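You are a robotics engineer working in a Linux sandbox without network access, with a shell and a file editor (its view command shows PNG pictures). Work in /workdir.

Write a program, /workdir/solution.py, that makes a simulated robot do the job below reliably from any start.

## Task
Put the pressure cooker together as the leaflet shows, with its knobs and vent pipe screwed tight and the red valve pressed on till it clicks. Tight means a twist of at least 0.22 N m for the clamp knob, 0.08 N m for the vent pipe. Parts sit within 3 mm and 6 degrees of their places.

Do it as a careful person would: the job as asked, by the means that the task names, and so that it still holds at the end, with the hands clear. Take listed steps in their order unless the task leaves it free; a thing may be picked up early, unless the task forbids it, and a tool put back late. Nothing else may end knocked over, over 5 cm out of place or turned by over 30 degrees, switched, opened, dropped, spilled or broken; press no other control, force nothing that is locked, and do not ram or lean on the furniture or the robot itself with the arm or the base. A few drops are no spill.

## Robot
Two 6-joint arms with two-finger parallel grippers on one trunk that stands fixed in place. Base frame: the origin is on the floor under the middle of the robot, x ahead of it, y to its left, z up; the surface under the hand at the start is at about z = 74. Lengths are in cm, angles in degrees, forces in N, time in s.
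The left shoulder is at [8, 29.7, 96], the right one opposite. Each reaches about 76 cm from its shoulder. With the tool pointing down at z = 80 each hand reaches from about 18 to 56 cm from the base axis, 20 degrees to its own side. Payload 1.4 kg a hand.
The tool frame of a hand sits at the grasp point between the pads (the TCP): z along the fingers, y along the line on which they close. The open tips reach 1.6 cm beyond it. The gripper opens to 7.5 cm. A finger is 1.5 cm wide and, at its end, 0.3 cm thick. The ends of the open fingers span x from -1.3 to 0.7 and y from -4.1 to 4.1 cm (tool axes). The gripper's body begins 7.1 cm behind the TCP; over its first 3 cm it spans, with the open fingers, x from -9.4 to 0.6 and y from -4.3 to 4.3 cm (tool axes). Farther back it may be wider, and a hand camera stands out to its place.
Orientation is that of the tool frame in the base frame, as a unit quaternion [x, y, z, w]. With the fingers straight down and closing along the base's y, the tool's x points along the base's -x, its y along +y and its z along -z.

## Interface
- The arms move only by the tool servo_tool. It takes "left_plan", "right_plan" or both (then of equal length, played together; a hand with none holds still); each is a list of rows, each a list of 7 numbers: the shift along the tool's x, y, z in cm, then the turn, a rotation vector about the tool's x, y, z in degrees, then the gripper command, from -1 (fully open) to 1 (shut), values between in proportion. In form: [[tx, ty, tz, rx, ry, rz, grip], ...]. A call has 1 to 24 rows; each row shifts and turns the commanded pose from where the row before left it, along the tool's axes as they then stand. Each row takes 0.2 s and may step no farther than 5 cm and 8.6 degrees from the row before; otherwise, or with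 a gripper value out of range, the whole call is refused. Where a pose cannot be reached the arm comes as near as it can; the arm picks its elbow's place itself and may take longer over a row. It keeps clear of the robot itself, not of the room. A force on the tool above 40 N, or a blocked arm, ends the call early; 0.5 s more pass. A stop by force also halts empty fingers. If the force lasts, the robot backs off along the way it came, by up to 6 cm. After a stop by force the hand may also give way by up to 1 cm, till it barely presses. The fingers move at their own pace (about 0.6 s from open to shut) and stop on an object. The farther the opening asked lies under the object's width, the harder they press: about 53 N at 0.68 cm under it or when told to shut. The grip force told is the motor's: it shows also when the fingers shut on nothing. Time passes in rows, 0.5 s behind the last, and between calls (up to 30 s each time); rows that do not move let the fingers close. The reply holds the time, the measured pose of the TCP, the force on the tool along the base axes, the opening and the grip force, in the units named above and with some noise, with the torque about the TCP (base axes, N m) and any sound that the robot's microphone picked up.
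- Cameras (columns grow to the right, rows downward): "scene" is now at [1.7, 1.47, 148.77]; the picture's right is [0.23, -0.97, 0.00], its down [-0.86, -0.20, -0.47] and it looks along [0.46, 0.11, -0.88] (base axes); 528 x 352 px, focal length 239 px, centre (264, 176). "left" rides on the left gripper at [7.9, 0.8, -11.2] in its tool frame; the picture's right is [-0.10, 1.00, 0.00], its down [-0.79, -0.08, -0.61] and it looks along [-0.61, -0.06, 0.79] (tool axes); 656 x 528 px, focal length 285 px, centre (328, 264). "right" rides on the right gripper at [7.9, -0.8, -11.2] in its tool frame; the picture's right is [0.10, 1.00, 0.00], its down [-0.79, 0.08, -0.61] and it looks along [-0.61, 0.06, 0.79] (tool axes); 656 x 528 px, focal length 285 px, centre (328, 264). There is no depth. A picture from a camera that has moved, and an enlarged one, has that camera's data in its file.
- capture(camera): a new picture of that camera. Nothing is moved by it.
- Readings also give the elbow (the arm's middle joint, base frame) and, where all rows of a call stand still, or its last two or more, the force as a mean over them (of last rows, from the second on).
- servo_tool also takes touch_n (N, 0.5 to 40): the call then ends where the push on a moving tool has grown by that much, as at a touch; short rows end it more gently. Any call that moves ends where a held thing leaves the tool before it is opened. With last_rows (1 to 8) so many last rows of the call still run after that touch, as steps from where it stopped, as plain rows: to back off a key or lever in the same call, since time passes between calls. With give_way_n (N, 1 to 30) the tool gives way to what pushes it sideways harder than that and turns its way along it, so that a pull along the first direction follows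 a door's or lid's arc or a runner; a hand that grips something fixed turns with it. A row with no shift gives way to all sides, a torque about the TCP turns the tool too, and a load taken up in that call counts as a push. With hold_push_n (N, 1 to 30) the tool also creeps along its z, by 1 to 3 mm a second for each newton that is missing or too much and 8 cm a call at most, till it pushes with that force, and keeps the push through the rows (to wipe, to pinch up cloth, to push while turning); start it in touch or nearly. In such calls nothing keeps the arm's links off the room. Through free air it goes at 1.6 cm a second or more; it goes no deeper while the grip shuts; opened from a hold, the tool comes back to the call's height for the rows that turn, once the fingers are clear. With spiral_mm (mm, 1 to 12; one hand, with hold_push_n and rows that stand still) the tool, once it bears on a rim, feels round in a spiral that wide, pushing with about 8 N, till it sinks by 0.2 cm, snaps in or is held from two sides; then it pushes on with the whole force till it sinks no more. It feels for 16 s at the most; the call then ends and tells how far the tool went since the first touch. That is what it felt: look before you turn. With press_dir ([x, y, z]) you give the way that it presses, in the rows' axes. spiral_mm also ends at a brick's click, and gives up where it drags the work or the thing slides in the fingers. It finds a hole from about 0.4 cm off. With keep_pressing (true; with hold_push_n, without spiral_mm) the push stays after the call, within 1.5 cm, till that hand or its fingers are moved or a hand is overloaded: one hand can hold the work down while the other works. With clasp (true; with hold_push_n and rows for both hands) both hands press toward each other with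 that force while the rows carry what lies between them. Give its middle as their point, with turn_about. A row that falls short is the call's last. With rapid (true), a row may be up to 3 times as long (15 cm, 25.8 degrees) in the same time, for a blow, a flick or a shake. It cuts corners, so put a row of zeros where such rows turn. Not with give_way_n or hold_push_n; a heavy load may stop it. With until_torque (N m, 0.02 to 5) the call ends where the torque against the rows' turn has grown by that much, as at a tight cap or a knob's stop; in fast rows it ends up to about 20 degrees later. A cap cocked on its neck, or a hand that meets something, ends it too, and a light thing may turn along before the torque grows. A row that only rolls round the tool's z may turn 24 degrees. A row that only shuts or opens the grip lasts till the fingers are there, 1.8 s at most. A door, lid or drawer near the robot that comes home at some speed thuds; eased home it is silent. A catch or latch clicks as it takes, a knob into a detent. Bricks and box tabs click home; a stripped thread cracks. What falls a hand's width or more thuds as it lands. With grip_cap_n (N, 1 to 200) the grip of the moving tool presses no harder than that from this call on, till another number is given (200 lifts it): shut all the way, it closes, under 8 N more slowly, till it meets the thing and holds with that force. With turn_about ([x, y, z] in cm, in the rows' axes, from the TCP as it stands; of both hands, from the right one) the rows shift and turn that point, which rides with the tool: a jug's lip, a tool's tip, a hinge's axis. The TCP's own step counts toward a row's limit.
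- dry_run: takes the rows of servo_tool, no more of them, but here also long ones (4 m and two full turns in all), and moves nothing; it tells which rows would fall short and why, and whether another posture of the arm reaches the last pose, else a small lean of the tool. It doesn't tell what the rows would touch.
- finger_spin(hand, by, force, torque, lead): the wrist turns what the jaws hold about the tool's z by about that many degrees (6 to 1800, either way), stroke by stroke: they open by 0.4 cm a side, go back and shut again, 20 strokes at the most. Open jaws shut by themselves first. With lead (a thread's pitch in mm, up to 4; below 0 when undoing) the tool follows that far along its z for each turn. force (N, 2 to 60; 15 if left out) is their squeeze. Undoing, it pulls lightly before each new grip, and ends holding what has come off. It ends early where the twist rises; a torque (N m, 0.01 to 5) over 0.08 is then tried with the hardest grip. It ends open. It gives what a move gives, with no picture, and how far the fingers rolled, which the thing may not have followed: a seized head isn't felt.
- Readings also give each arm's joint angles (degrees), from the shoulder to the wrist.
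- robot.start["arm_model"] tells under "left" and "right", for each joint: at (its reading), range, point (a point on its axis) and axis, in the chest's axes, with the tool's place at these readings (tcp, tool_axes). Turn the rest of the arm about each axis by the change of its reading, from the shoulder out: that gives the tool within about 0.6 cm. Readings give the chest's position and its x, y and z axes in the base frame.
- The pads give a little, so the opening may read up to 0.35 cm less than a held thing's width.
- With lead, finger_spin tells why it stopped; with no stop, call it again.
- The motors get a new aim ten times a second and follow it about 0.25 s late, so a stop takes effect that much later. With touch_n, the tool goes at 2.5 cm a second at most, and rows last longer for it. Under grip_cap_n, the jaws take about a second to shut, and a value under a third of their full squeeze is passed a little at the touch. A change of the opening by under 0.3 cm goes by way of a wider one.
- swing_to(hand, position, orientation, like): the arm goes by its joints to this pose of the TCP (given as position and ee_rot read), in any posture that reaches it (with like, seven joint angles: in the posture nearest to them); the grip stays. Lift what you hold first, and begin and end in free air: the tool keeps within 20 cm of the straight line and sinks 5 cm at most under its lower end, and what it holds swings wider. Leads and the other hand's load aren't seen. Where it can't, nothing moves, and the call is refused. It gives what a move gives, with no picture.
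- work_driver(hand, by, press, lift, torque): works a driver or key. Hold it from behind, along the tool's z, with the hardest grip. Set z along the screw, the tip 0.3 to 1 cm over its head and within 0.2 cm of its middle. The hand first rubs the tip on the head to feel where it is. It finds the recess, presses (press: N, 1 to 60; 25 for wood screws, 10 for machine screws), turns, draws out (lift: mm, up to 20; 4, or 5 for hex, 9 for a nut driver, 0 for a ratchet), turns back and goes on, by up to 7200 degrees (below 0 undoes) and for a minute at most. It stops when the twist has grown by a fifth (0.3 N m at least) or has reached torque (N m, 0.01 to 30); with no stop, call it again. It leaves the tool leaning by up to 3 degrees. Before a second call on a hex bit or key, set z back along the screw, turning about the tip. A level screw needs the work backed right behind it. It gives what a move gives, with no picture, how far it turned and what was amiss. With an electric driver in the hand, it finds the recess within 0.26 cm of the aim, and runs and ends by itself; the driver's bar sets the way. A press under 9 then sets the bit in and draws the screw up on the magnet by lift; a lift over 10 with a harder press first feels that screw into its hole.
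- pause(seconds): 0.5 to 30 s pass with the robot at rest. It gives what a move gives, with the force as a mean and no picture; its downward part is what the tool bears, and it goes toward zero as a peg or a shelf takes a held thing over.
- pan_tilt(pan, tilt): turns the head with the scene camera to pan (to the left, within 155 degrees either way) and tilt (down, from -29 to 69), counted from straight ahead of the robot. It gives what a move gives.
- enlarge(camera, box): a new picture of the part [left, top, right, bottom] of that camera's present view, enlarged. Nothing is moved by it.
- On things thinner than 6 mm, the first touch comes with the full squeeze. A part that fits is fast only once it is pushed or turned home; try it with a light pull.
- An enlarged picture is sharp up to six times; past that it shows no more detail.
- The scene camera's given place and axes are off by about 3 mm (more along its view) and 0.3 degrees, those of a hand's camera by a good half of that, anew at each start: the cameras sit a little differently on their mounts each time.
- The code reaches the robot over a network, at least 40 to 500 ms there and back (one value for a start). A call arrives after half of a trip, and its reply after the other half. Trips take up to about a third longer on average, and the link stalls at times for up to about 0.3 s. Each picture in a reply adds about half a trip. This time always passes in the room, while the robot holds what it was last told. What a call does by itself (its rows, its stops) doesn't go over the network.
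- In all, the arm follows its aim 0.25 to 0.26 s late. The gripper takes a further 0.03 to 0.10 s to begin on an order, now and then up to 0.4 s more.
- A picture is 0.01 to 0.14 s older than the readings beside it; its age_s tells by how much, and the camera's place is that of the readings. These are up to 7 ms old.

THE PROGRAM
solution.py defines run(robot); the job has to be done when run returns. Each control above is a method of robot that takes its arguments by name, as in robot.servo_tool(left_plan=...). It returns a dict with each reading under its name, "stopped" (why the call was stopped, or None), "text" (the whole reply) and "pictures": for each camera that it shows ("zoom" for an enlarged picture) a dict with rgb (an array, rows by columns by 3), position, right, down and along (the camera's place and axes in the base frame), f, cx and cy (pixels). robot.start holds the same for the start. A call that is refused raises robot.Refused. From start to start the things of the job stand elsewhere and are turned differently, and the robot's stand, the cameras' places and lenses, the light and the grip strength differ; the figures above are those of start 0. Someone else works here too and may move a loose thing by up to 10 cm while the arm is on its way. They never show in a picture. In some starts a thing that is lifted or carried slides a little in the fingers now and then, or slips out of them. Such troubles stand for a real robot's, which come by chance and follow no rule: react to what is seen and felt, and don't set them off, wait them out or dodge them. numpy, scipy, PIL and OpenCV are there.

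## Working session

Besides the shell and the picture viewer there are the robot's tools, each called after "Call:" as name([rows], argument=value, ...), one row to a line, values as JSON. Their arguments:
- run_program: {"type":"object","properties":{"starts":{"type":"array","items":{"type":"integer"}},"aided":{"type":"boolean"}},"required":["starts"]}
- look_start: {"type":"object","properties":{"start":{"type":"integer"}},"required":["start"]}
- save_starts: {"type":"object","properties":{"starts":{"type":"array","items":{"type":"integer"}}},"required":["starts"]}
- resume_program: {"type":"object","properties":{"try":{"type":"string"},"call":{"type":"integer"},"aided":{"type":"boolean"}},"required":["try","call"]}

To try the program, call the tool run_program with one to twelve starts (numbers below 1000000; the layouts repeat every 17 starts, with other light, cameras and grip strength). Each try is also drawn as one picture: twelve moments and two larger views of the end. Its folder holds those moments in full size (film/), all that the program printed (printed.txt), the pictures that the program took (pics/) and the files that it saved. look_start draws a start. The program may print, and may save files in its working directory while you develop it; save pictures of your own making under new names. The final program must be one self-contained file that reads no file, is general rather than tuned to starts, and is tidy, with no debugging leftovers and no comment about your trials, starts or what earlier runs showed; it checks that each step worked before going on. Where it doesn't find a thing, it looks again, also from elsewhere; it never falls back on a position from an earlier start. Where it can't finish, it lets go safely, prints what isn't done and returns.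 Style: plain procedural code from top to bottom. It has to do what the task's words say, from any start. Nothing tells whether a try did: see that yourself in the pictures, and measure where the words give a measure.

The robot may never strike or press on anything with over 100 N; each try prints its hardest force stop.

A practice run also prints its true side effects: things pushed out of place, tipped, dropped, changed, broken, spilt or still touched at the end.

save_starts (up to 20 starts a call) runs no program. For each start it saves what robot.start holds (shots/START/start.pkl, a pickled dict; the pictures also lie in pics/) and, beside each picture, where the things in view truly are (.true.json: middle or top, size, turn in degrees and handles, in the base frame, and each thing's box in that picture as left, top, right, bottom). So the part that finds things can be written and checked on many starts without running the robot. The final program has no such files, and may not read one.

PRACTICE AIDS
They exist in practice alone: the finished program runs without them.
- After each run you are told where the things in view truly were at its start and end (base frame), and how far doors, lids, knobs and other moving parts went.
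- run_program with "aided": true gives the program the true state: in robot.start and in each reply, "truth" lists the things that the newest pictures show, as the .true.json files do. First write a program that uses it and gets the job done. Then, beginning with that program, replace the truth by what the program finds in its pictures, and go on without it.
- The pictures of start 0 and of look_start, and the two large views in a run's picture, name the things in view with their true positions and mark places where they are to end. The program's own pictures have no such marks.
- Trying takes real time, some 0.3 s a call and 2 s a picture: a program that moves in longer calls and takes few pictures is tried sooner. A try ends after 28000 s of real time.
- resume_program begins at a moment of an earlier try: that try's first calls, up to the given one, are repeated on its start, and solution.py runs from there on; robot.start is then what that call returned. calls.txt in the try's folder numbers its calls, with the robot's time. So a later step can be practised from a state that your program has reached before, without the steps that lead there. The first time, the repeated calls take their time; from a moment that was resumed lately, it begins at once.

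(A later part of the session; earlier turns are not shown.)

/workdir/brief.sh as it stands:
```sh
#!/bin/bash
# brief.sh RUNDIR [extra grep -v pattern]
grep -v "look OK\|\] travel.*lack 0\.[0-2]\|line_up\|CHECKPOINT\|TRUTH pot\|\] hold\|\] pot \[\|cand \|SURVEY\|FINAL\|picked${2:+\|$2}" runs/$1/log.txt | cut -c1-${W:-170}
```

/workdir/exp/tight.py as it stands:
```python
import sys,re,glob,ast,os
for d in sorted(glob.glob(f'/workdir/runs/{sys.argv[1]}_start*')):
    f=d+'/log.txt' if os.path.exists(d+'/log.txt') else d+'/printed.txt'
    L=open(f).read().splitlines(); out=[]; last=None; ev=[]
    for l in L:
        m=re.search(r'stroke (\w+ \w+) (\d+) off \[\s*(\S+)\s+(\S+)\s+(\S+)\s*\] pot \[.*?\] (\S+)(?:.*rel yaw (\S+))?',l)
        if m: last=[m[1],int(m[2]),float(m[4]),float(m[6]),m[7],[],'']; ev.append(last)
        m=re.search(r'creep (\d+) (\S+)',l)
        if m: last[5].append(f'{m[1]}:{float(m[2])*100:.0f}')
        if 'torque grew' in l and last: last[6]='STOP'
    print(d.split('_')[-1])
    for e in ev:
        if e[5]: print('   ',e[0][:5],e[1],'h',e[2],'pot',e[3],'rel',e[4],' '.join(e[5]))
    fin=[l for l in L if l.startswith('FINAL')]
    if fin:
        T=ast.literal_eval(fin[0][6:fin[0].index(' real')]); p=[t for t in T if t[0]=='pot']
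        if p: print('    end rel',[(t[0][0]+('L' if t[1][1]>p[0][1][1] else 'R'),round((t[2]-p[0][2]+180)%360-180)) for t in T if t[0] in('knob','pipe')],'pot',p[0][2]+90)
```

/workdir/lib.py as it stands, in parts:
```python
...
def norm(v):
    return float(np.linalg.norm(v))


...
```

Call:
run_program(starts=[517,516,521,524,526,523,513,511,522,520,510,534])

```text
start 517: the program ran to its end; ended at 1529 s after 977 calls; force stops 0; side effects: none; picture: runs/033_start517/film.png
truly, at the start (base frame, cm): pressure cooker pot middle [62.1, -5.5, 81.5], turned -90.0 degrees; steamer basket middle [47.7, -27.5, 79.1], turned -137.0 degrees; sealing ring middle [67.6, -39.5, 76.4], turned -90.0 degrees; pressure cooker lid middle [66.6, 23.0, 77.9], turned -90.0 degrees; pressure weight middle [41.1, -18.2, 75.4], turned -125.0 degrees; clamp knob middle [46.6, 16.8, 76.5], turned -85.0 degrees; clamp knob middle [53.1, 37.7, 75.5], turned -142.0 degrees; vent pipe middle [50.4, 10.3, 77.2], turned -159.0 degrees; safety valve middle [43.6, 34.7, 76.1], turned 90.0 degrees
truly, at the end (base frame, cm): pressure cooker pot middle [53.0, 4.8, 81.5], turned -98.0 degrees; sealing ring middle [53.0, 4.8, 85.1], turned -47.0 degrees; pressure cooker lid middle [52.9, 4.7, 87.6], turned -98.0 degrees; pressure weight middle [57.2, 4.1, 91.1], turned -128.0 degrees; clamp knob middle [54.4, 15.1, 87.3], turned -176.0 degrees; clamp knob middle [51.6, -5.5, 87.3], turned -32.0 degrees; vent pipe middle [57.2, 4.1, 89.3], turned -161.0 degrees; safety valve middle [48.5, 5.3, 88.3], turned 51.0 degrees; serving tray middle [9.2, 75.0, 75.0], turned 0.0 degrees
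Trying again: the basket is not where it was.
The cooker is assembled.

start 516: the program ran to its end; ended at 1336 s after 790 calls; force stops 0; side effects: none; picture: runs/033_start516/film.png
truly, at the start (base frame, cm): pressure cooker pot middle [48.0, 8.6, 81.5], turned -90.0 degrees; steamer basket middle [37.0, -13.4, 79.1], turned -90.0 degrees; sealing ring middle [53.5, -25.4, 76.4], turned -90.0 degrees; pressure cooker lid middle [52.5, 37.1, 77.9], turned -90.0 degrees; pressure weight middle [27.5, 15.1, 75.4], turned 175.0 degrees; clamp knob middle [31.3, 45.5, 76.5], turned 147.0 degrees; clamp knob middle [27.6, 34.7, 75.6], turned 125.0 degrees; vent pipe middle [27.4, 26.1, 76.0], turned -28.0 degrees; safety valve middle [33.1, 32.4, 76.1], turned 123.0 degrees; draining board middle [46.0, 6.6, 75.0], turned -90.0 degrees
truly, at the end (base frame, cm): pressure cooker pot middle [48.8, 9.6, 81.5], turned -102.0 degrees; sealing ring middle [48.9, 9.6, 85.1], turned -118.0 degrees; pressure cooker lid middle [48.9, 9.5, 87.6], turned -103.0 degrees; pressure weight middle [53.3, 8.6, 91.1], turned 80.0 degrees; clamp knob middle [46.6, -0.5, 87.3], turned -58.0 degrees; clamp knob middle [51.1, 19.8, 87.3], turned -52.0 degrees; vent pipe middle [53.2, 8.6, 89.3], turned -114.0 degrees; safety valve middle [44.7, 10.4, 88.2], turned 149.0 degrees
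Trying again: the pot is not where it was.
Trying again: the fingers met something by the weight.
The cooker is assembled.

start 521: the program ran to its end; ended at 1143 s after 788 calls; force stops 0; side effects: none; picture: runs/033_start521/film.png
truly, at the start (base frame, cm): pressure cooker pot middle [48.0, 8.6, 81.5], turned -90.0 degrees; steamer basket middle [37.0, -13.4, 79.1], turned -90.0 degrees; sealing ring middle [53.5, -25.4, 76.4], turned -90.0 degrees; pressure cooker lid middle [52.5, 37.1, 77.9], turned -90.0 degrees; pressure weight middle [29.3, 25.7, 76.6], turned -44.0 degrees; clamp knob middle [34.0, 57.7, 75.3], turned 145.0 degrees; clamp knob middle [40.4, 53.7, 75.3], turned -130.0 degrees; vent pipe middle [27.5, 14.4, 76.0], turned -44.0 degrees; safety valve middle [27.7, 45.4, 75.0], turned 166.0 degrees; draining board middle [46.0, 6.6, 75.0], turned -90.0 degrees
truly, at the end (base frame, cm): pressure cooker pot middle [48.1, 9.4, 81.5], turned -104.0 degrees; sealing ring middle [48.1, 9.3, 85.1], turned -119.0 degrees; pressure cooker lid middle [48.0, 9.4, 87.6], turned -104.0 degrees; pressure weight middle [52.3, 8.3, 91.1], turned -13.0 degrees; clamp knob middle [45.6, -0.7, 87.3], turned 141.0 degrees; clamp knob middle [50.6, 19.5, 87.3], turned 104.0 degrees; vent pipe middle [52.3, 8.3, 89.3], turned -117.0 degrees; safety valve middle [43.8, 10.4, 88.2], turned 150.0 degrees
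Trying again: there is no room for that grip on the valve.
The cooker is assembled.

start 524: the program ran to its end; ended at 1448 s after 907 calls; force stops 0; side effects: none; picture: runs/033_start524/film.png
truly, at the start (base frame, cm): pressure cooker pot middle [62.1, 1.6, 81.5], turned -90.0 degrees; steamer basket middle [47.4, -22.8, 79.1], turned 42.0 degrees; sealing ring middle [67.6, -32.4, 76.4], turned -90.0 degrees; pressure cooker lid middle [66.6, 30.1, 77.9], turned -90.0 degrees; pressure weight middle [43.4, 23.1, 76.6], turned -53.0 degrees; clamp knob middle [43.1, 38.5, 76.5], turned 64.0 degrees; clamp knob middle [49.0, 18.7, 76.5], turned 77.0 degrees; vent pipe middle [52.4, 45.6, 76.0], turned -58.0 degrees; safety valve middle [45.2, 13.6, 76.1], turned 0.0 degrees; draining board middle [60.1, -0.4, 75.0], turned -90.0 degrees
truly, at the end (base frame, cm): pressure cooker pot middle [52.6, 3.5, 81.5], turned -101.0 degrees; pressure cooker lid middle [52.6, 3.6, 87.6], turned -101.0 degrees; pressure weight middle [56.9, 2.7, 91.1], turned -75.0 degrees; clamp knob middle [54.5, 13.8, 87.3], turned -22.0 degrees; clamp knob middle [50.7, -6.7, 87.3], turned -50.0 degrees; vent pipe middle [56.9, 2.8, 89.3], turned -149.0 degrees; serving tray middle [9.2, 82.1, 75.0], turned 0.0 degrees
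Trying again: the left arm was stopped in row 9 (left hand): the held thing left the tool.
The cooker is assembled.

start 526: the program ran to its end; ended at 1219 s after 810 calls; force stops 0; side effects: none; picture: runs/033_start526/film.png
truly, at the start (base frame, cm): pressure cooker pot middle [62.1, 1.6, 81.5], turned -90.0 degrees; steamer basket middle [47.0, -20.1, 79.1], turned 124.0 degrees; sealing ring middle [67.6, -32.4, 76.4], turned -90.0 degrees; pressure cooker lid middle [66.6, 30.1, 77.9], turned -90.0 degrees; pressure weight middle [44.3, 20.6, 76.6], turned 98.0 degrees; clamp knob middle [45.8, 38.2, 76.5], turned -112.0 degrees; clamp knob middle [49.6, 30.6, 76.5], turned -90.0 degrees; vent pipe middle [41.6, 16.1, 76.0], turned -104.0 degrees; safety valve middle [40.7, 24.2, 75.0], turned 63.0 degrees; draining board middle [60.1, -0.4, 75.0], turned -90.0 degrees
truly, at the end (base frame, cm): pressure cooker pot middle [51.8, 4.8, 81.5], turned -107.0 degrees; sealing ring middle [51.7, 4.8, 85.1], turned -55.0 degrees; pressure cooker lid middle [51.7, 4.9, 87.6], turned -107.0 degrees; pressure weight middle [55.9, 3.6, 91.1], turned 82.0 degrees; clamp knob middle [48.8, -5.2, 87.3], turned 74.0 degrees; clamp knob middle [54.7, 14.8, 87.3], turned -174.0 degrees; vent pipe middle [55.9, 3.6, 89.3], turned -127.0 degrees; safety valve middle [47.5, 6.1, 88.3], turned 54.0 degrees; serving tray middle [9.2, 82.1, 75.0], turned 0.0 degrees
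The cooker is assembled.

start 523: the program ran to its end; ended at 1376 s after 820 calls; force stops 0; side effects: none; picture: runs/033_start523/film.png
truly, at the start (base frame, cm): pressure cooker pot middle [58.6, 5.1, 81.5], turned -90.0 degrees; steamer basket middle [47.6, -16.9, 79.1], turned -90.0 degrees; sealing ring middle [64.1, -28.9, 76.4], turned -90.0 degrees; pressure cooker lid middle [68.3, 34.9, 77.9], turned -40.0 degrees; pressure weight middle [41.1, 28.8, 76.6], turned -62.0 degrees; clamp knob middle [41.4, 18.5, 76.5], turned 129.0 degrees; clamp knob middle [44.3, 43.1, 76.5], turned 149.0 degrees; vent pipe middle [48.6, 46.5, 77.2], turned 135.0 degrees; safety valve middle [38.3, 14.8, 75.0], turned -49.0 degrees; draining board middle [56.6, 3.1, 75.0], turned -90.0 degrees
truly, at the end (base frame, cm): pressure cooker pot middle [49.6, 7.5, 81.5], turned -102.0 degrees; sealing ring middle [49.6, 7.5, 85.1], turned -66.0 degrees; pressure cooker lid middle [49.6, 7.4, 87.6], turned -102.0 degrees; pressure weight middle [53.9, 6.5, 91.1], turned -87.0 degrees; clamp knob middle [51.9, 17.6, 87.3], turned -40.0 degrees; clamp knob middle [47.4, -2.7, 87.3], turned -51.0 degrees; vent pipe middle [53.9, 6.5, 89.3], turned 79.0 degrees; safety valve middle [45.3, 8.3, 88.4], turned 136.0 degrees; serving tray middle [5.6, 85.6, 75.0], turned 0.0 degrees
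The cooker is assembled.

start 513: the program ran to its end; ended at 1222 s after 773 calls; force stops 0; side effects: none; picture: runs/033_start513/film.png
truly, at the start (base frame, cm): pressure cooker pot middle [58.6, 5.1, 81.5], turned -90.0 degrees; steamer basket middle [47.6, -16.9, 79.1], turned -90.0 degrees; sealing ring middle [64.1, -28.9, 76.4], turned -90.0 degrees; pressure cooker lid middle [63.1, 33.6, 77.9], turned -90.0 degrees; pressure weight middle [37.5, 20.6, 75.4], turned 90.0 degrees; clamp knob middle [40.0, 31.0, 76.5], turned -46.0 degrees; clamp knob middle [39.7, 45.9, 76.5], turned 64.0 degrees; vent pipe middle [51.8, 49.8, 76.0], turned 155.0 degrees; safety valve middle [37.7, 13.6, 75.0], turned 82.0 degrees; draining board middle [56.6, 3.1, 75.0], turned -90.0 degrees
truly, at the end (base frame, cm): pressure cooker pot middle [49.7, 7.7, 81.5], turned -104.0 degrees; sealing ring middle [49.7, 7.7, 85.1], turned -67.0 degrees; pressure cooker lid middle [49.7, 7.6, 87.6], turned -104.0 degrees; pressure weight middle [53.9, 6.6, 91.1], turned 76.0 degrees; clamp knob middle [47.1, -2.4, 87.3], turned 139.0 degrees; clamp knob middle [52.2, 17.8, 87.3], turned -156.0 degrees; vent pipe middle [53.9, 6.6, 89.3], turned 97.0 degrees; safety valve middle [45.4, 8.7, 88.2], turned 77.0 degrees
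The cooker is assembled.

start 511: the program ran to its end; ended at 1160 s after 794 calls; force stops 0; side effects: none; picture: runs/033_start511/film.png
truly, at the start (base frame, cm): pressure cooker pot middle [55.0, -12.6, 81.5], turned -90.0 degrees; steamer basket middle [44.0, -34.6, 79.1], turned -90.0 degrees; sealing ring middle [60.5, -46.6, 76.4], turned -90.0 degrees; pressure cooker lid middle [59.5, 15.9, 77.9], turned -90.0 degrees; pressure weight middle [33.9, 10.5, 75.4], turned -47.0 degrees; clamp knob middle [34.8, 18.0, 75.5], turned 47.0 degrees; clamp knob middle [47.5, 30.7, 75.4], turned -179.0 degrees; vent pipe middle [36.8, 2.4, 77.2], turned -43.0 degrees; safety valve middle [34.0, 26.9, 75.0], turned -29.0 degrees; draining board middle [53.0, -14.6, 75.0], turned -90.0 degrees
truly, at the end (base frame, cm): pressure cooker pot middle [45.4, 3.3, 81.5], turned -110.0 degrees; sealing ring middle [45.4, 3.3, 85.1], turned -21.0 degrees; pressure cooker lid middle [45.4, 3.3, 87.6], turned -110.0 degrees; pressure weight middle [49.5, 1.8, 91.1], turned -51.0 degrees; clamp knob middle [48.9, 13.0, 87.3], turned -154.0 degrees; clamp knob middle [41.9, -6.5, 87.3], turned -81.0 degrees; vent pipe middle [49.5, 1.8, 89.3], turned -33.0 degrees; safety valve middle [41.3, 4.8, 88.2], turned -42.0 degrees; serving tray middle [2.1, 67.9, 75.0], turned 0.0 degrees
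The cooker is assembled.

start 522: the program ran to its end; ended at 1514 s after 836 calls; force stops 0; side effects: none; picture: runs/033_start522/film.png
truly, at the start (base frame, cm): pressure cooker pot middle [56.1, 8.4, 81.5], turned -90.0 degrees; steamer basket middle [45.0, -13.6, 79.1], turned -90.0 degrees; sealing ring middle [61.4, -25.7, 76.4], turned -90.0 degrees; pressure cooker lid middle [59.0, 48.3, 77.9], turned -47.0 degrees; pressure weight middle [33.8, 32.4, 75.4], turned -92.0 degrees; clamp knob middle [45.8, 34.4, 76.5], turned -63.0 degrees; clamp knob middle [47.9, 40.1, 76.5], turned -148.0 degrees; vent pipe middle [34.1, 42.2, 75.1], turned 77.0 degrees; safety valve middle [41.7, 18.0, 76.1], turned -90.0 degrees; draining board middle [54.1, 6.4, 75.0], turned -90.0 degrees
truly, at the end (base frame, cm): pressure cooker pot middle [46.9, 10.2, 81.5], turned -97.0 degrees; sealing ring middle [46.9, 10.2, 85.1], turned -76.0 degrees; pressure cooker lid middle [46.9, 10.3, 87.6], turned -98.0 degrees; pressure weight middle [51.2, 9.7, 91.1], turned -26.0 degrees; clamp knob middle [48.2, 20.5, 87.3], turned -160.0 degrees; clamp knob middle [45.6, -0.1, 87.3], turned 47.0 degrees; vent pipe middle [51.3, 9.7, 89.3], turned -134.0 degrees; safety valve middle [42.6, 10.9, 88.3], turned -121.0 degrees
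The cooker is assembled.

start 520: the program ran to its end; ended at 1072 s after 714 calls; force stops 0; side effects: none; picture: runs/033_start520/film.png
truly, at the start (base frame, cm): pressure cooker pot middle [55.0, 1.6, 81.5], turned -90.0 degrees; steamer basket middle [44.0, -20.4, 79.1], turned -90.0 degrees; sealing ring middle [60.5, -32.4, 76.4], turned -90.0 degrees; pressure cooker lid middle [59.5, 30.1, 77.9], turned -90.0 degrees; pressure weight middle [33.3, 33.0, 75.4], turned -92.0 degrees; clamp knob middle [46.6, 45.0, 75.6], turned 74.0 degrees; clamp knob middle [40.8, 21.7, 76.5], turned 73.0 degrees; vent pipe middle [34.4, 23.0, 76.0], turned -50.0 degrees; safety valve middle [33.9, -10.8, 75.0], turned -8.0 degrees; draining board middle [53.0, -0.4, 75.0], turned -90.0 degrees
truly, at the end (base frame, cm): pressure cooker pot middle [46.5, 4.5, 81.5], turned -104.0 degrees; sealing ring middle [46.4, 4.5, 85.1], turned -74.0 degrees; pressure cooker lid middle [46.5, 4.4, 87.6], turned -104.0 degrees; pressure weight middle [50.7, 3.4, 91.1], turned -14.0 degrees; clamp knob middle [49.0, 14.6, 87.3], turned -119.0 degrees; clamp knob middle [44.0, -5.6, 87.3], turned -70.0 degrees; vent pipe middle [50.7, 3.3, 89.3], turned -65.0 degrees; safety valve middle [42.2, 5.5, 88.3], turned 1.0 degrees; serving tray middle [2.1, 82.1, 75.0], turned 0.0 degrees
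The cooker is assembled.

start 510: the program ran to its end; ended at 1269 s after 806 calls; force stops 0; side effects: none; picture: runs/033_start510/film.png
truly, at the start (base frame, cm): pressure cooker pot middle [51.5, 5.1, 81.5], turned -90.0 degrees; steamer basket middle [40.5, -16.9, 79.1], turned -90.0 degrees; sealing ring middle [57.0, -28.9, 76.4], turned -90.0 degrees; pressure cooker lid middle [63.6, 38.0, 77.9], turned -141.0 degrees; pressure weight middle [43.5, 49.9, 75.4], turned 179.0 degrees; clamp knob middle [40.0, 34.2, 76.5], turned 130.0 degrees; clamp knob middle [34.2, 27.3, 76.5], turned -5.0 degrees; vent pipe middle [31.2, 34.6, 76.0], turned -17.0 degrees; safety valve middle [44.4, 38.3, 76.1], turned 61.0 degrees; draining board middle [49.5, 3.1, 75.0], turned -90.0 degrees
truly, at the end (base frame, cm): pressure cooker pot middle [48.5, 6.4, 81.5], turned -105.0 degrees; sealing ring middle [48.5, 6.3, 85.1], turned -122.0 degrees; pressure cooker lid middle [48.4, 6.4, 87.6], turned -105.0 degrees; pressure weight middle [52.6, 5.3, 91.1], turned -11.0 degrees; clamp knob middle [45.8, -3.6, 87.3], turned -39.0 degrees; clamp knob middle [51.2, 16.5, 87.3], turned -88.0 degrees; vent pipe middle [52.7, 5.3, 89.3], turned -62.0 degrees; safety valve middle [44.2, 7.5, 88.4], turned 17.0 degrees; serving tray middle [-1.4, 85.6, 75.0], turned 0.0 degrees
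The cooker is assembled.

start 534: the program ran to its end; ended at 1583 s after 896 calls; force stops 0; side effects: none; picture: runs/033_start534/film.png
truly, at the start (base frame, cm): pressure cooker pot middle [62.1, -5.5, 81.5], turned -90.0 degrees; steamer basket middle [47.7, -27.5, 79.1], turned -137.0 degrees; sealing ring middle [67.6, -39.5, 76.4], turned -90.0 degrees; pressure cooker lid middle [66.6, 23.0, 77.9], turned -90.0 degrees; pressure weight middle [41.1, -18.2, 75.4], turned -125.0 degrees; clamp knob middle [46.6, 16.8, 76.5], turned -85.0 degrees; clamp knob middle [53.1, 37.7, 75.5], turned -142.0 degrees; vent pipe middle [50.4, 10.3, 77.2], turned -159.0 degrees; safety valve middle [43.6, 34.7, 76.1], turned 90.0 degrees; draining board middle [60.1, -7.5, 75.0], turned -90.0 degrees
truly, at the end (base frame, cm): pressure cooker pot middle [52.9, 3.1, 81.5], turned -104.0 degrees; sealing ring middle [52.9, 3.1, 85.1], turned -40.0 degrees; pressure cooker lid middle [52.9, 3.1, 87.6], turned -104.0 degrees; pressure weight middle [57.2, 2.0, 91.1], turned -132.0 degrees; clamp knob middle [55.4, 13.2, 87.3], turned -167.0 degrees; clamp knob middle [50.3, -7.0, 87.3], turned -21.0 degrees; vent pipe middle [57.1, 2.0, 89.3], turned -24.0 degrees; safety valve middle [48.6, 4.2, 88.3], turned 68.0 degrees; serving tray middle [9.2, 75.0, 75.0], turned 0.0 degrees
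The cooker is assembled.
```

```bash
cd /workdir; W=170 ./brief.sh 033_start524 "TRUTH\|creep\|resync\|stroke" | tail -32; ls runs/033_start524/film
```

```text
[586 954s] come_over knob left 25.0 60.0 -97.5
[616 1020s] call 20 [53.07 14.56 88.64] F [-0.7  0.6 -0.7] T [0.25 0.05 0.01] gap 3.4 stopped in row 7 (left hand): the torque grew by the amount asked; the comm 
[629 1040s] DONE left knob tightened
[635 1047s] come_over knob right 25.0 97.5 -45.0
[649 1072s] DONE right knob tried again
[655 1080s] plan vent pipe left 0.78 0.09 lean 35.0 yaw 67 to -22 best there 0.09
[681 1112s] lowered vent pipe [0.14 0.39 0.57] [-0.2  0.5  6.9]
[686 1116s] mounted vent pipe True [0.15 0.44 1.25] True
[686 1116s] DONE vent pipe put on
[693 1127s] come_over vent left 45.0 15.0 -75.0
[778 1281s] call 12 [56.41  3.41 90.91] F [-1.7  1.6 -1.1] T [-0.05 -0.02 -0.07] gap 0.56 stopped in row 3 (left hand): the torque grew by the amount asked; the comm 
[780 1284s] come_over vent left 35.0 0.0 -30.0
[801 1311s] DONE vent pipe tightened
[808 1320s] plan valve left 0.96 0.08 lean 20.0 yaw 8 to -9 best there 0.08
[823 1340s] call 14 [52.76 26.67 94.2 ] F [ 2.5  0.1 -0.2] T [-0.05  0.04  0.02] gap 0.0 stopped in row 9 (left hand): the held thing left the tool; the commanded p ['hea
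[823 1340s] Trying again: the left arm was stopped in row 9 (left hand): the held thing left the tool
[830 1347s] plan valve left 0.96 0.08 lean 20.0 yaw 8 to -9 best there 0.08
[853 1377s] lowered valve [0.07 0.6  0.29] [0.9 0.1 4. ]
[854 1378s] press 0.3 [-0.9  0.9  3.5]
[855 1379s] call 2 [48.02  5.25 89.75] F [-0.7 -1.1  8.3] T [ 0.03  0.05 -0.01] gap 1.66  
[855 1379s] press 0.6 [-0.7 -1.1  8.3]
[856 1380s] call 2 [47.99  5.24 89.58] F [-1.8 -1.1 10. ] T [-0.01  0.01  0.02] gap 1.66  
[856 1380s] press 0.9 [-1.8 -1.1 10. ]
[857 1382s] call 2 [48.    5.24 89.33] F [-2.2  0.3  8.1] T [0.   0.04 0.01] gap 1.66  ['heard: snap']
[857 1382s] press 1.2 [-2.2  0.3  8.1]
[863 1386s] mounted valve True [0.04 0.23 1.14] True
[863 1386s] DONE valve pressed on
[869 1396s] plan weight left 0.85 0.73 lean 40.0 yaw -7 to -31 best there 0.73
[896 1429s] lowered weight [0.09 0.26 0.34] [ 1.1  0.5 -0.8]
[901 1432s] look FAIL 12 hand [ 0.12  0.11 -0.11] [-0.11  0.61  0.15] board:0.71/353 pot:0.79/190 lid:0.54/810 knob:0.85/138 vent:0.58/109 valve:0.81/46 weight:0.54/339(0
[901 1432s] mounted weight False [0. 0. 0.] True
[906 1446s] DONE weight put on
00_0s.png
01_46s.png
02_94s.png
03_149s.png
04_235s.png
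05_374s.png
06_519s.png
07_677s.png
08_837s.png
09_1032s.png
10_1272s.png
11_1448s.png
```

View /workdir/runs/033_start524/film.png

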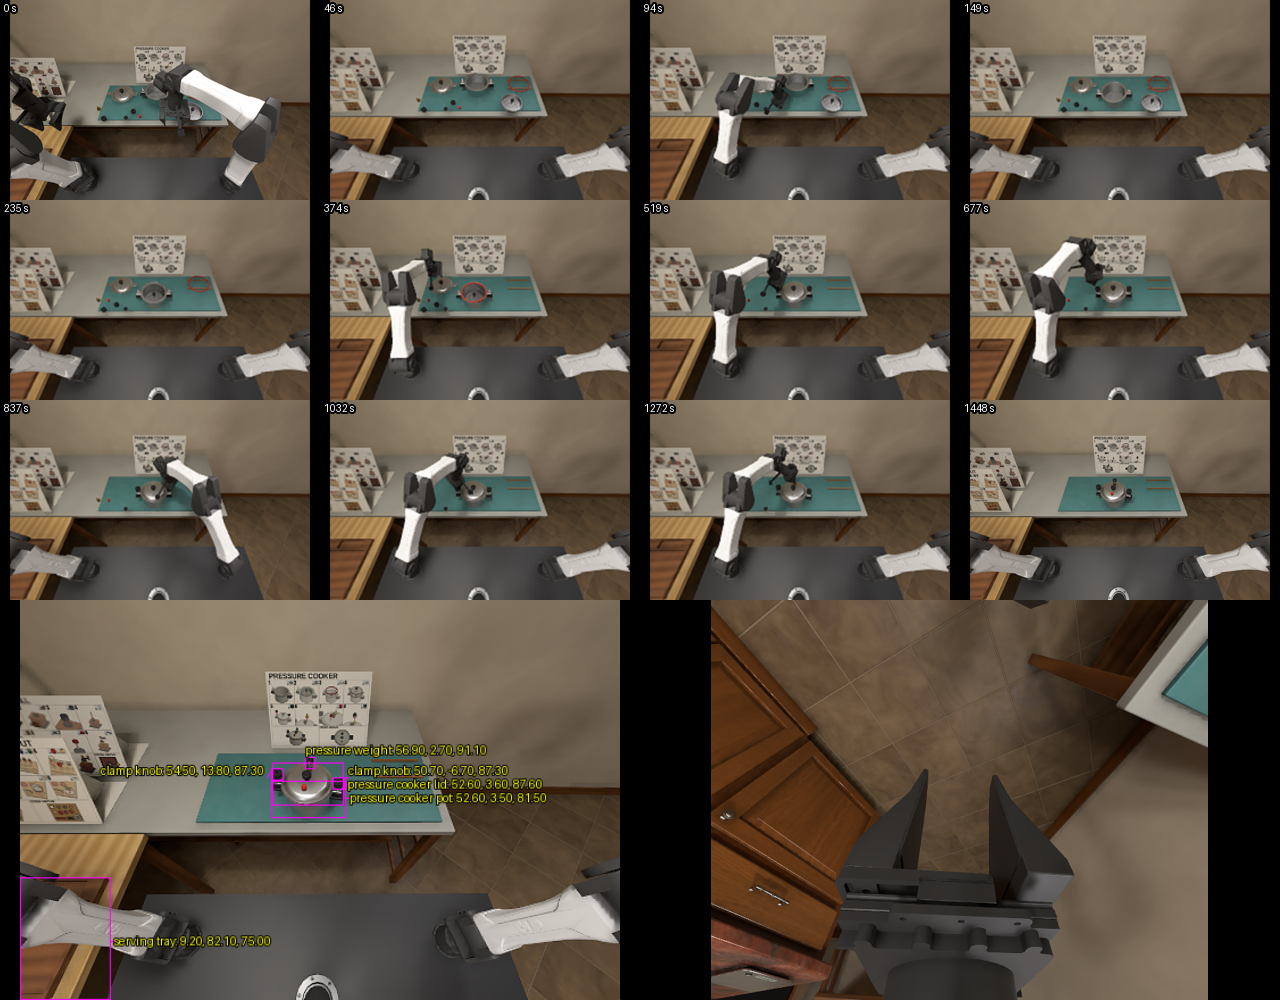

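```bash
cd /workdir && for d in runs/033*; do echo "$(basename $d) fails $(grep -c 'look FAIL' $d/log.txt) | $(grep 'press \|mounted valve' $d/log.txt | tail -3 | cut -d' ' -f3- | tr '\n' ' ') | $(grep snap $d/log.txt | cut -c1-14)"; done; echo; grep -h resync runs/033*/log.txt | python3 -c "
import sys,re,numpy as np
v=np.array([[float(x) for x in re.findall(r'-?\d+\.\d*',l.split('resync')[1])] for l in sys.stdin if 'e-' not in l.split('[',2)[2]])
p,r=np.linalg.norm(v[:,:3],axis=1),np.linalg.norm(v[:,3:],axis=1); print(len(v),np.percentile(p,[50,90,99,100]),np.percentile(r,[50,90,99,100]))"; python3 exp/tight.py 033 | cut -c1-200 | head -60
```

```text
033_start510 fails 0 | press 0.6 [-0.1 -1.5  7.9] press 0.9 [ 0.5 -0.1  7.4] mounted valve True [0.07 0.36 1.64] True  | [734 1177s] ca
033_start511 fails 0 | press 0.9 [ 0.8 -0.8  8.4] press 1.2 [ 0.6 -1.4  7.9] mounted valve True [0.08 0.23 0.82] True  | [737 1103s] ca
033_start513 fails 0 | press 0.9 [ 0.4 -0.6  8.8] press 1.2 [-0.4  0.3  8.6] mounted valve True [0.07 0.23 0.67] True  | [729 1170s] ca
033_start516 fails 0 | press 0.9 [ 0.4 -0.8 11.7] press 1.2 [ 0.4 -0.2  8.5] mounted valve True [0.08 0.36 0.31] True  | [719 1229s] ca
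033_start517 fails 1 | press 0.6 [-0.4  0.   9.5] press 0.9 [-0.3  0.3  8.8] mounted valve True [0.08 0.3  1.58] True  | [891 1427s] ca
033_start520 fails 0 | press 0.9 [-1.4  1.2  6.5] press 1.2 [-0.4 -0.7  8.2] mounted valve True [0.08 0.3  1.31] True  | [640 988s] cal
033_start521 fails 0 | press 0.9 [ 0.9 -0.8  8.3] press 1.2 [-1.1 -0.5  7.5] mounted valve True [0.09 0.27 0.49] True  | [742 1094s] ca
033_start522 fails 0 | press 0.9 [ 1.2 -0.7  7.6] press 1.2 [ 0.  -0.6  8.3] mounted valve True [0.09 0.32 0.83] True  | [761 1403s] ca
033_start523 fails 0 | press 1.2 [-0.6 -1.  10.5] press 1.5 [-1.6 -0.9  7.9] mounted valve True [0.02 0.24 1.83] True  | [771 1314s] ca
033_start524 fails 1 | press 0.9 [-1.8 -1.1 10. ] press 1.2 [-2.2  0.3  8.1] mounted valve True [0.04 0.23 1.14] True  | [857 1382s] ca
033_start526 fails 0 | press 0.9 [-0.1  0.2  8.8] press 1.2 [-0.7 -0.8  8. ] mounted valve True [0.07 0.3  2.36] True  | [753 1157s] ca
033_start534 fails 0 | press 0.6 [-1.3  0.   8.8] press 0.9 [-3.3  2.6  7.1] mounted valve True [0.05 0.19 0.44] True  | [834 1494s] ca

254 [0.24596672 0.53618958 1.0401543  3.0740527 ] [0.46882813 0.93975394 1.46704904 5.43830856]
start510
    right 2228 h 0.12 pot -3.1 rel None 3:11 9:23 12:30 15:33 18:35 21:43
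    left  2163 h -0.04 pot -7.8 rel None 3:21 6:23 9:29 12:34 15:45
    right 2246 h 0.03 pot -9.8 rel None 3:27 6:40 9:49
    vent  1083 h 0.15 pot -14.1 rel None 3:16 6:16 9:17 12:51
start511
    right 2257 h 0.13 pot -5.4 rel None 3:21 6:32 9:31 12:33 15:33 18:42
    left  2239 h 0.18 pot -9.9 rel None 3:9 9:12 15:11 21:10 27:20 30:23 33:25 36:27 39:25 42:37 45:37
    right 2271 h 0.02 pot -15.2 rel None 3:28 6:43
    vent  1078 h 0.18 pot -17.4 rel None 3:9 9:13 12:25 15:37
start513
    right 2234 h 0.18 pot -1.4 rel None 3:11 9:22 12:23 15:39 18:38
    left  2259 h 0.18 pot -5.2 rel None 3:13 9:18 15:14 21:21 24:18 30:20 33:32 36:22 39:24 42:23 45:18 51:21 54:30 57:27 60:29 63:32 66:35 69:37
    right 2249 h 0.11 pot -8.1 rel None 3:33 6:31 9:38 12:52
    vent  1096 h 0.17 pot -12.6 rel None 3:10 9:15 12:46
start516
    right 2221 h 0.07 pot -1.0 rel None 3:13 9:31 12:25 15:35 18:35
    left  2198 h 0.12 pot -3.6 rel None 3:27 6:44
    right 2236 h 0.0 pot -4.6 rel None 3:34 6:41 9:53
    vent  1081 h 0.2 pot -9.1 rel None 3:10 9:31 12:38
start517
    right 2225 h -0.04 pot -1.1 rel None 3:5 9:13 15:29 18:28 21:32 24:41 27:53
    left  2128 h 0.06 pot -4.1 rel None 3:11 9:15 15:13 21:13 27:21 30:19 36:17 42:21 45:15 51:21 54:27 57:26 60:24 63:22 66:29 69:47
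    right 2248 h -0.04 pot -5.6 rel None 3:36 6:37
    vent  1131 h 0.14 pot -8.1 rel None 3:11 9:10 15:20 18:39
start520
    right 2218 h 0.07 pot -2.3 rel None 3:20 6:26 9:29 12:32 15:35 18:41
    left  2194 h -0.02 pot -6.7 rel None 3:17 9:40 12:38
    right 2232 h -0.02 pot -9.6 rel None 3:31 6:47
    vent  1078 h 0.16 pot -11.5 rel None 3:10 9:29 12:26
start521
    right 2222 h 0.08 pot -1.2 rel None 3:14 9:20 12:27 15:27 18:35 21:33 24:39
    left  2163 h 0.05 pot -6.5 rel None 3:18 9:35 12:46
    right 2242 h 0.04 pot -11.8 rel None 3:29 6:39 9:39
    vent  1084 h 0.19 pot -13.3 rel None 3:11 9:14 12:40
start522
    right 2216 h 0.12 pot -0.9 rel None 3:20 6:21 9:19 15:39 18:36
    left  2148 h 0.2 pot -1.2 rel None 3:10 9:19 15:25 18:26 21:31 24:44
    right 2230 h 0.01 pot -2.6 rel None 3:24 6:41 9:37
    vent  1081 h 0.22 pot -6.6 rel None 3:10 9:28 12:23 15:17 18:15 21:25 24:40
start523
    right 2234 h 0.13 pot -1.5 rel None 3:14 9:21 12:34 15:32 18:29 21:36 24:14 30:39
    left  2251 h 0.05 pot -6.8 rel None 3:17 9:14 15:12 21:20 24:23 27:26 30:26 33:19 39:25 42:45
    right 2260 h 0.05 pot -9.5 rel None 3:38 6:50
    vent  1085 h 0.22 pot -11.2 rel None 3:15 6:16 9:20 12:41
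start524
    right 2218 h -0.08 pot 0.2 rel None 3:6 9:20 12:27 15:23 18:28 21:35 24:40
    left  2151 h 0.0 pot -3.2 rel None 3:-3 9:17 15:16 21:27 24:36 27:39
    right 2239 h -0.07 pot -7.4 rel None 3:39 6:36
    vent  1080 h 0.13 pot -9.1 rel None 3:15 6:17 9:16 12:15 15:44
start526
    right 2228 h 0.02 pot 0.4 rel None 3:11 9:17 15:18 21:6 27:44
    left  2181 h -0.08 pot -3.4 rel None 3:18 9:22 12:32 15:37 18:41
    right 2251 h -0.0 pot -12.2 rel None 3:16 9:46
    vent  1078 h 0.12 pot -16.3 rel None 3:9 9:13 12:23 15:45
start534
    right 2222 h 0.02 pot -4.5 rel None 3:0 9:0 15:34 18:45
    left  2172 h -0.04 pot -6.1 rel None 3:11 9:15 15:25 18:38 21:40
    right 2238 h -0.02 pot -8.8 rel None 3:23 6:38 9:16 15:55
    vent  1134 h 0.12 pot -13.7 rel None 3:10 9:29 12:32
```

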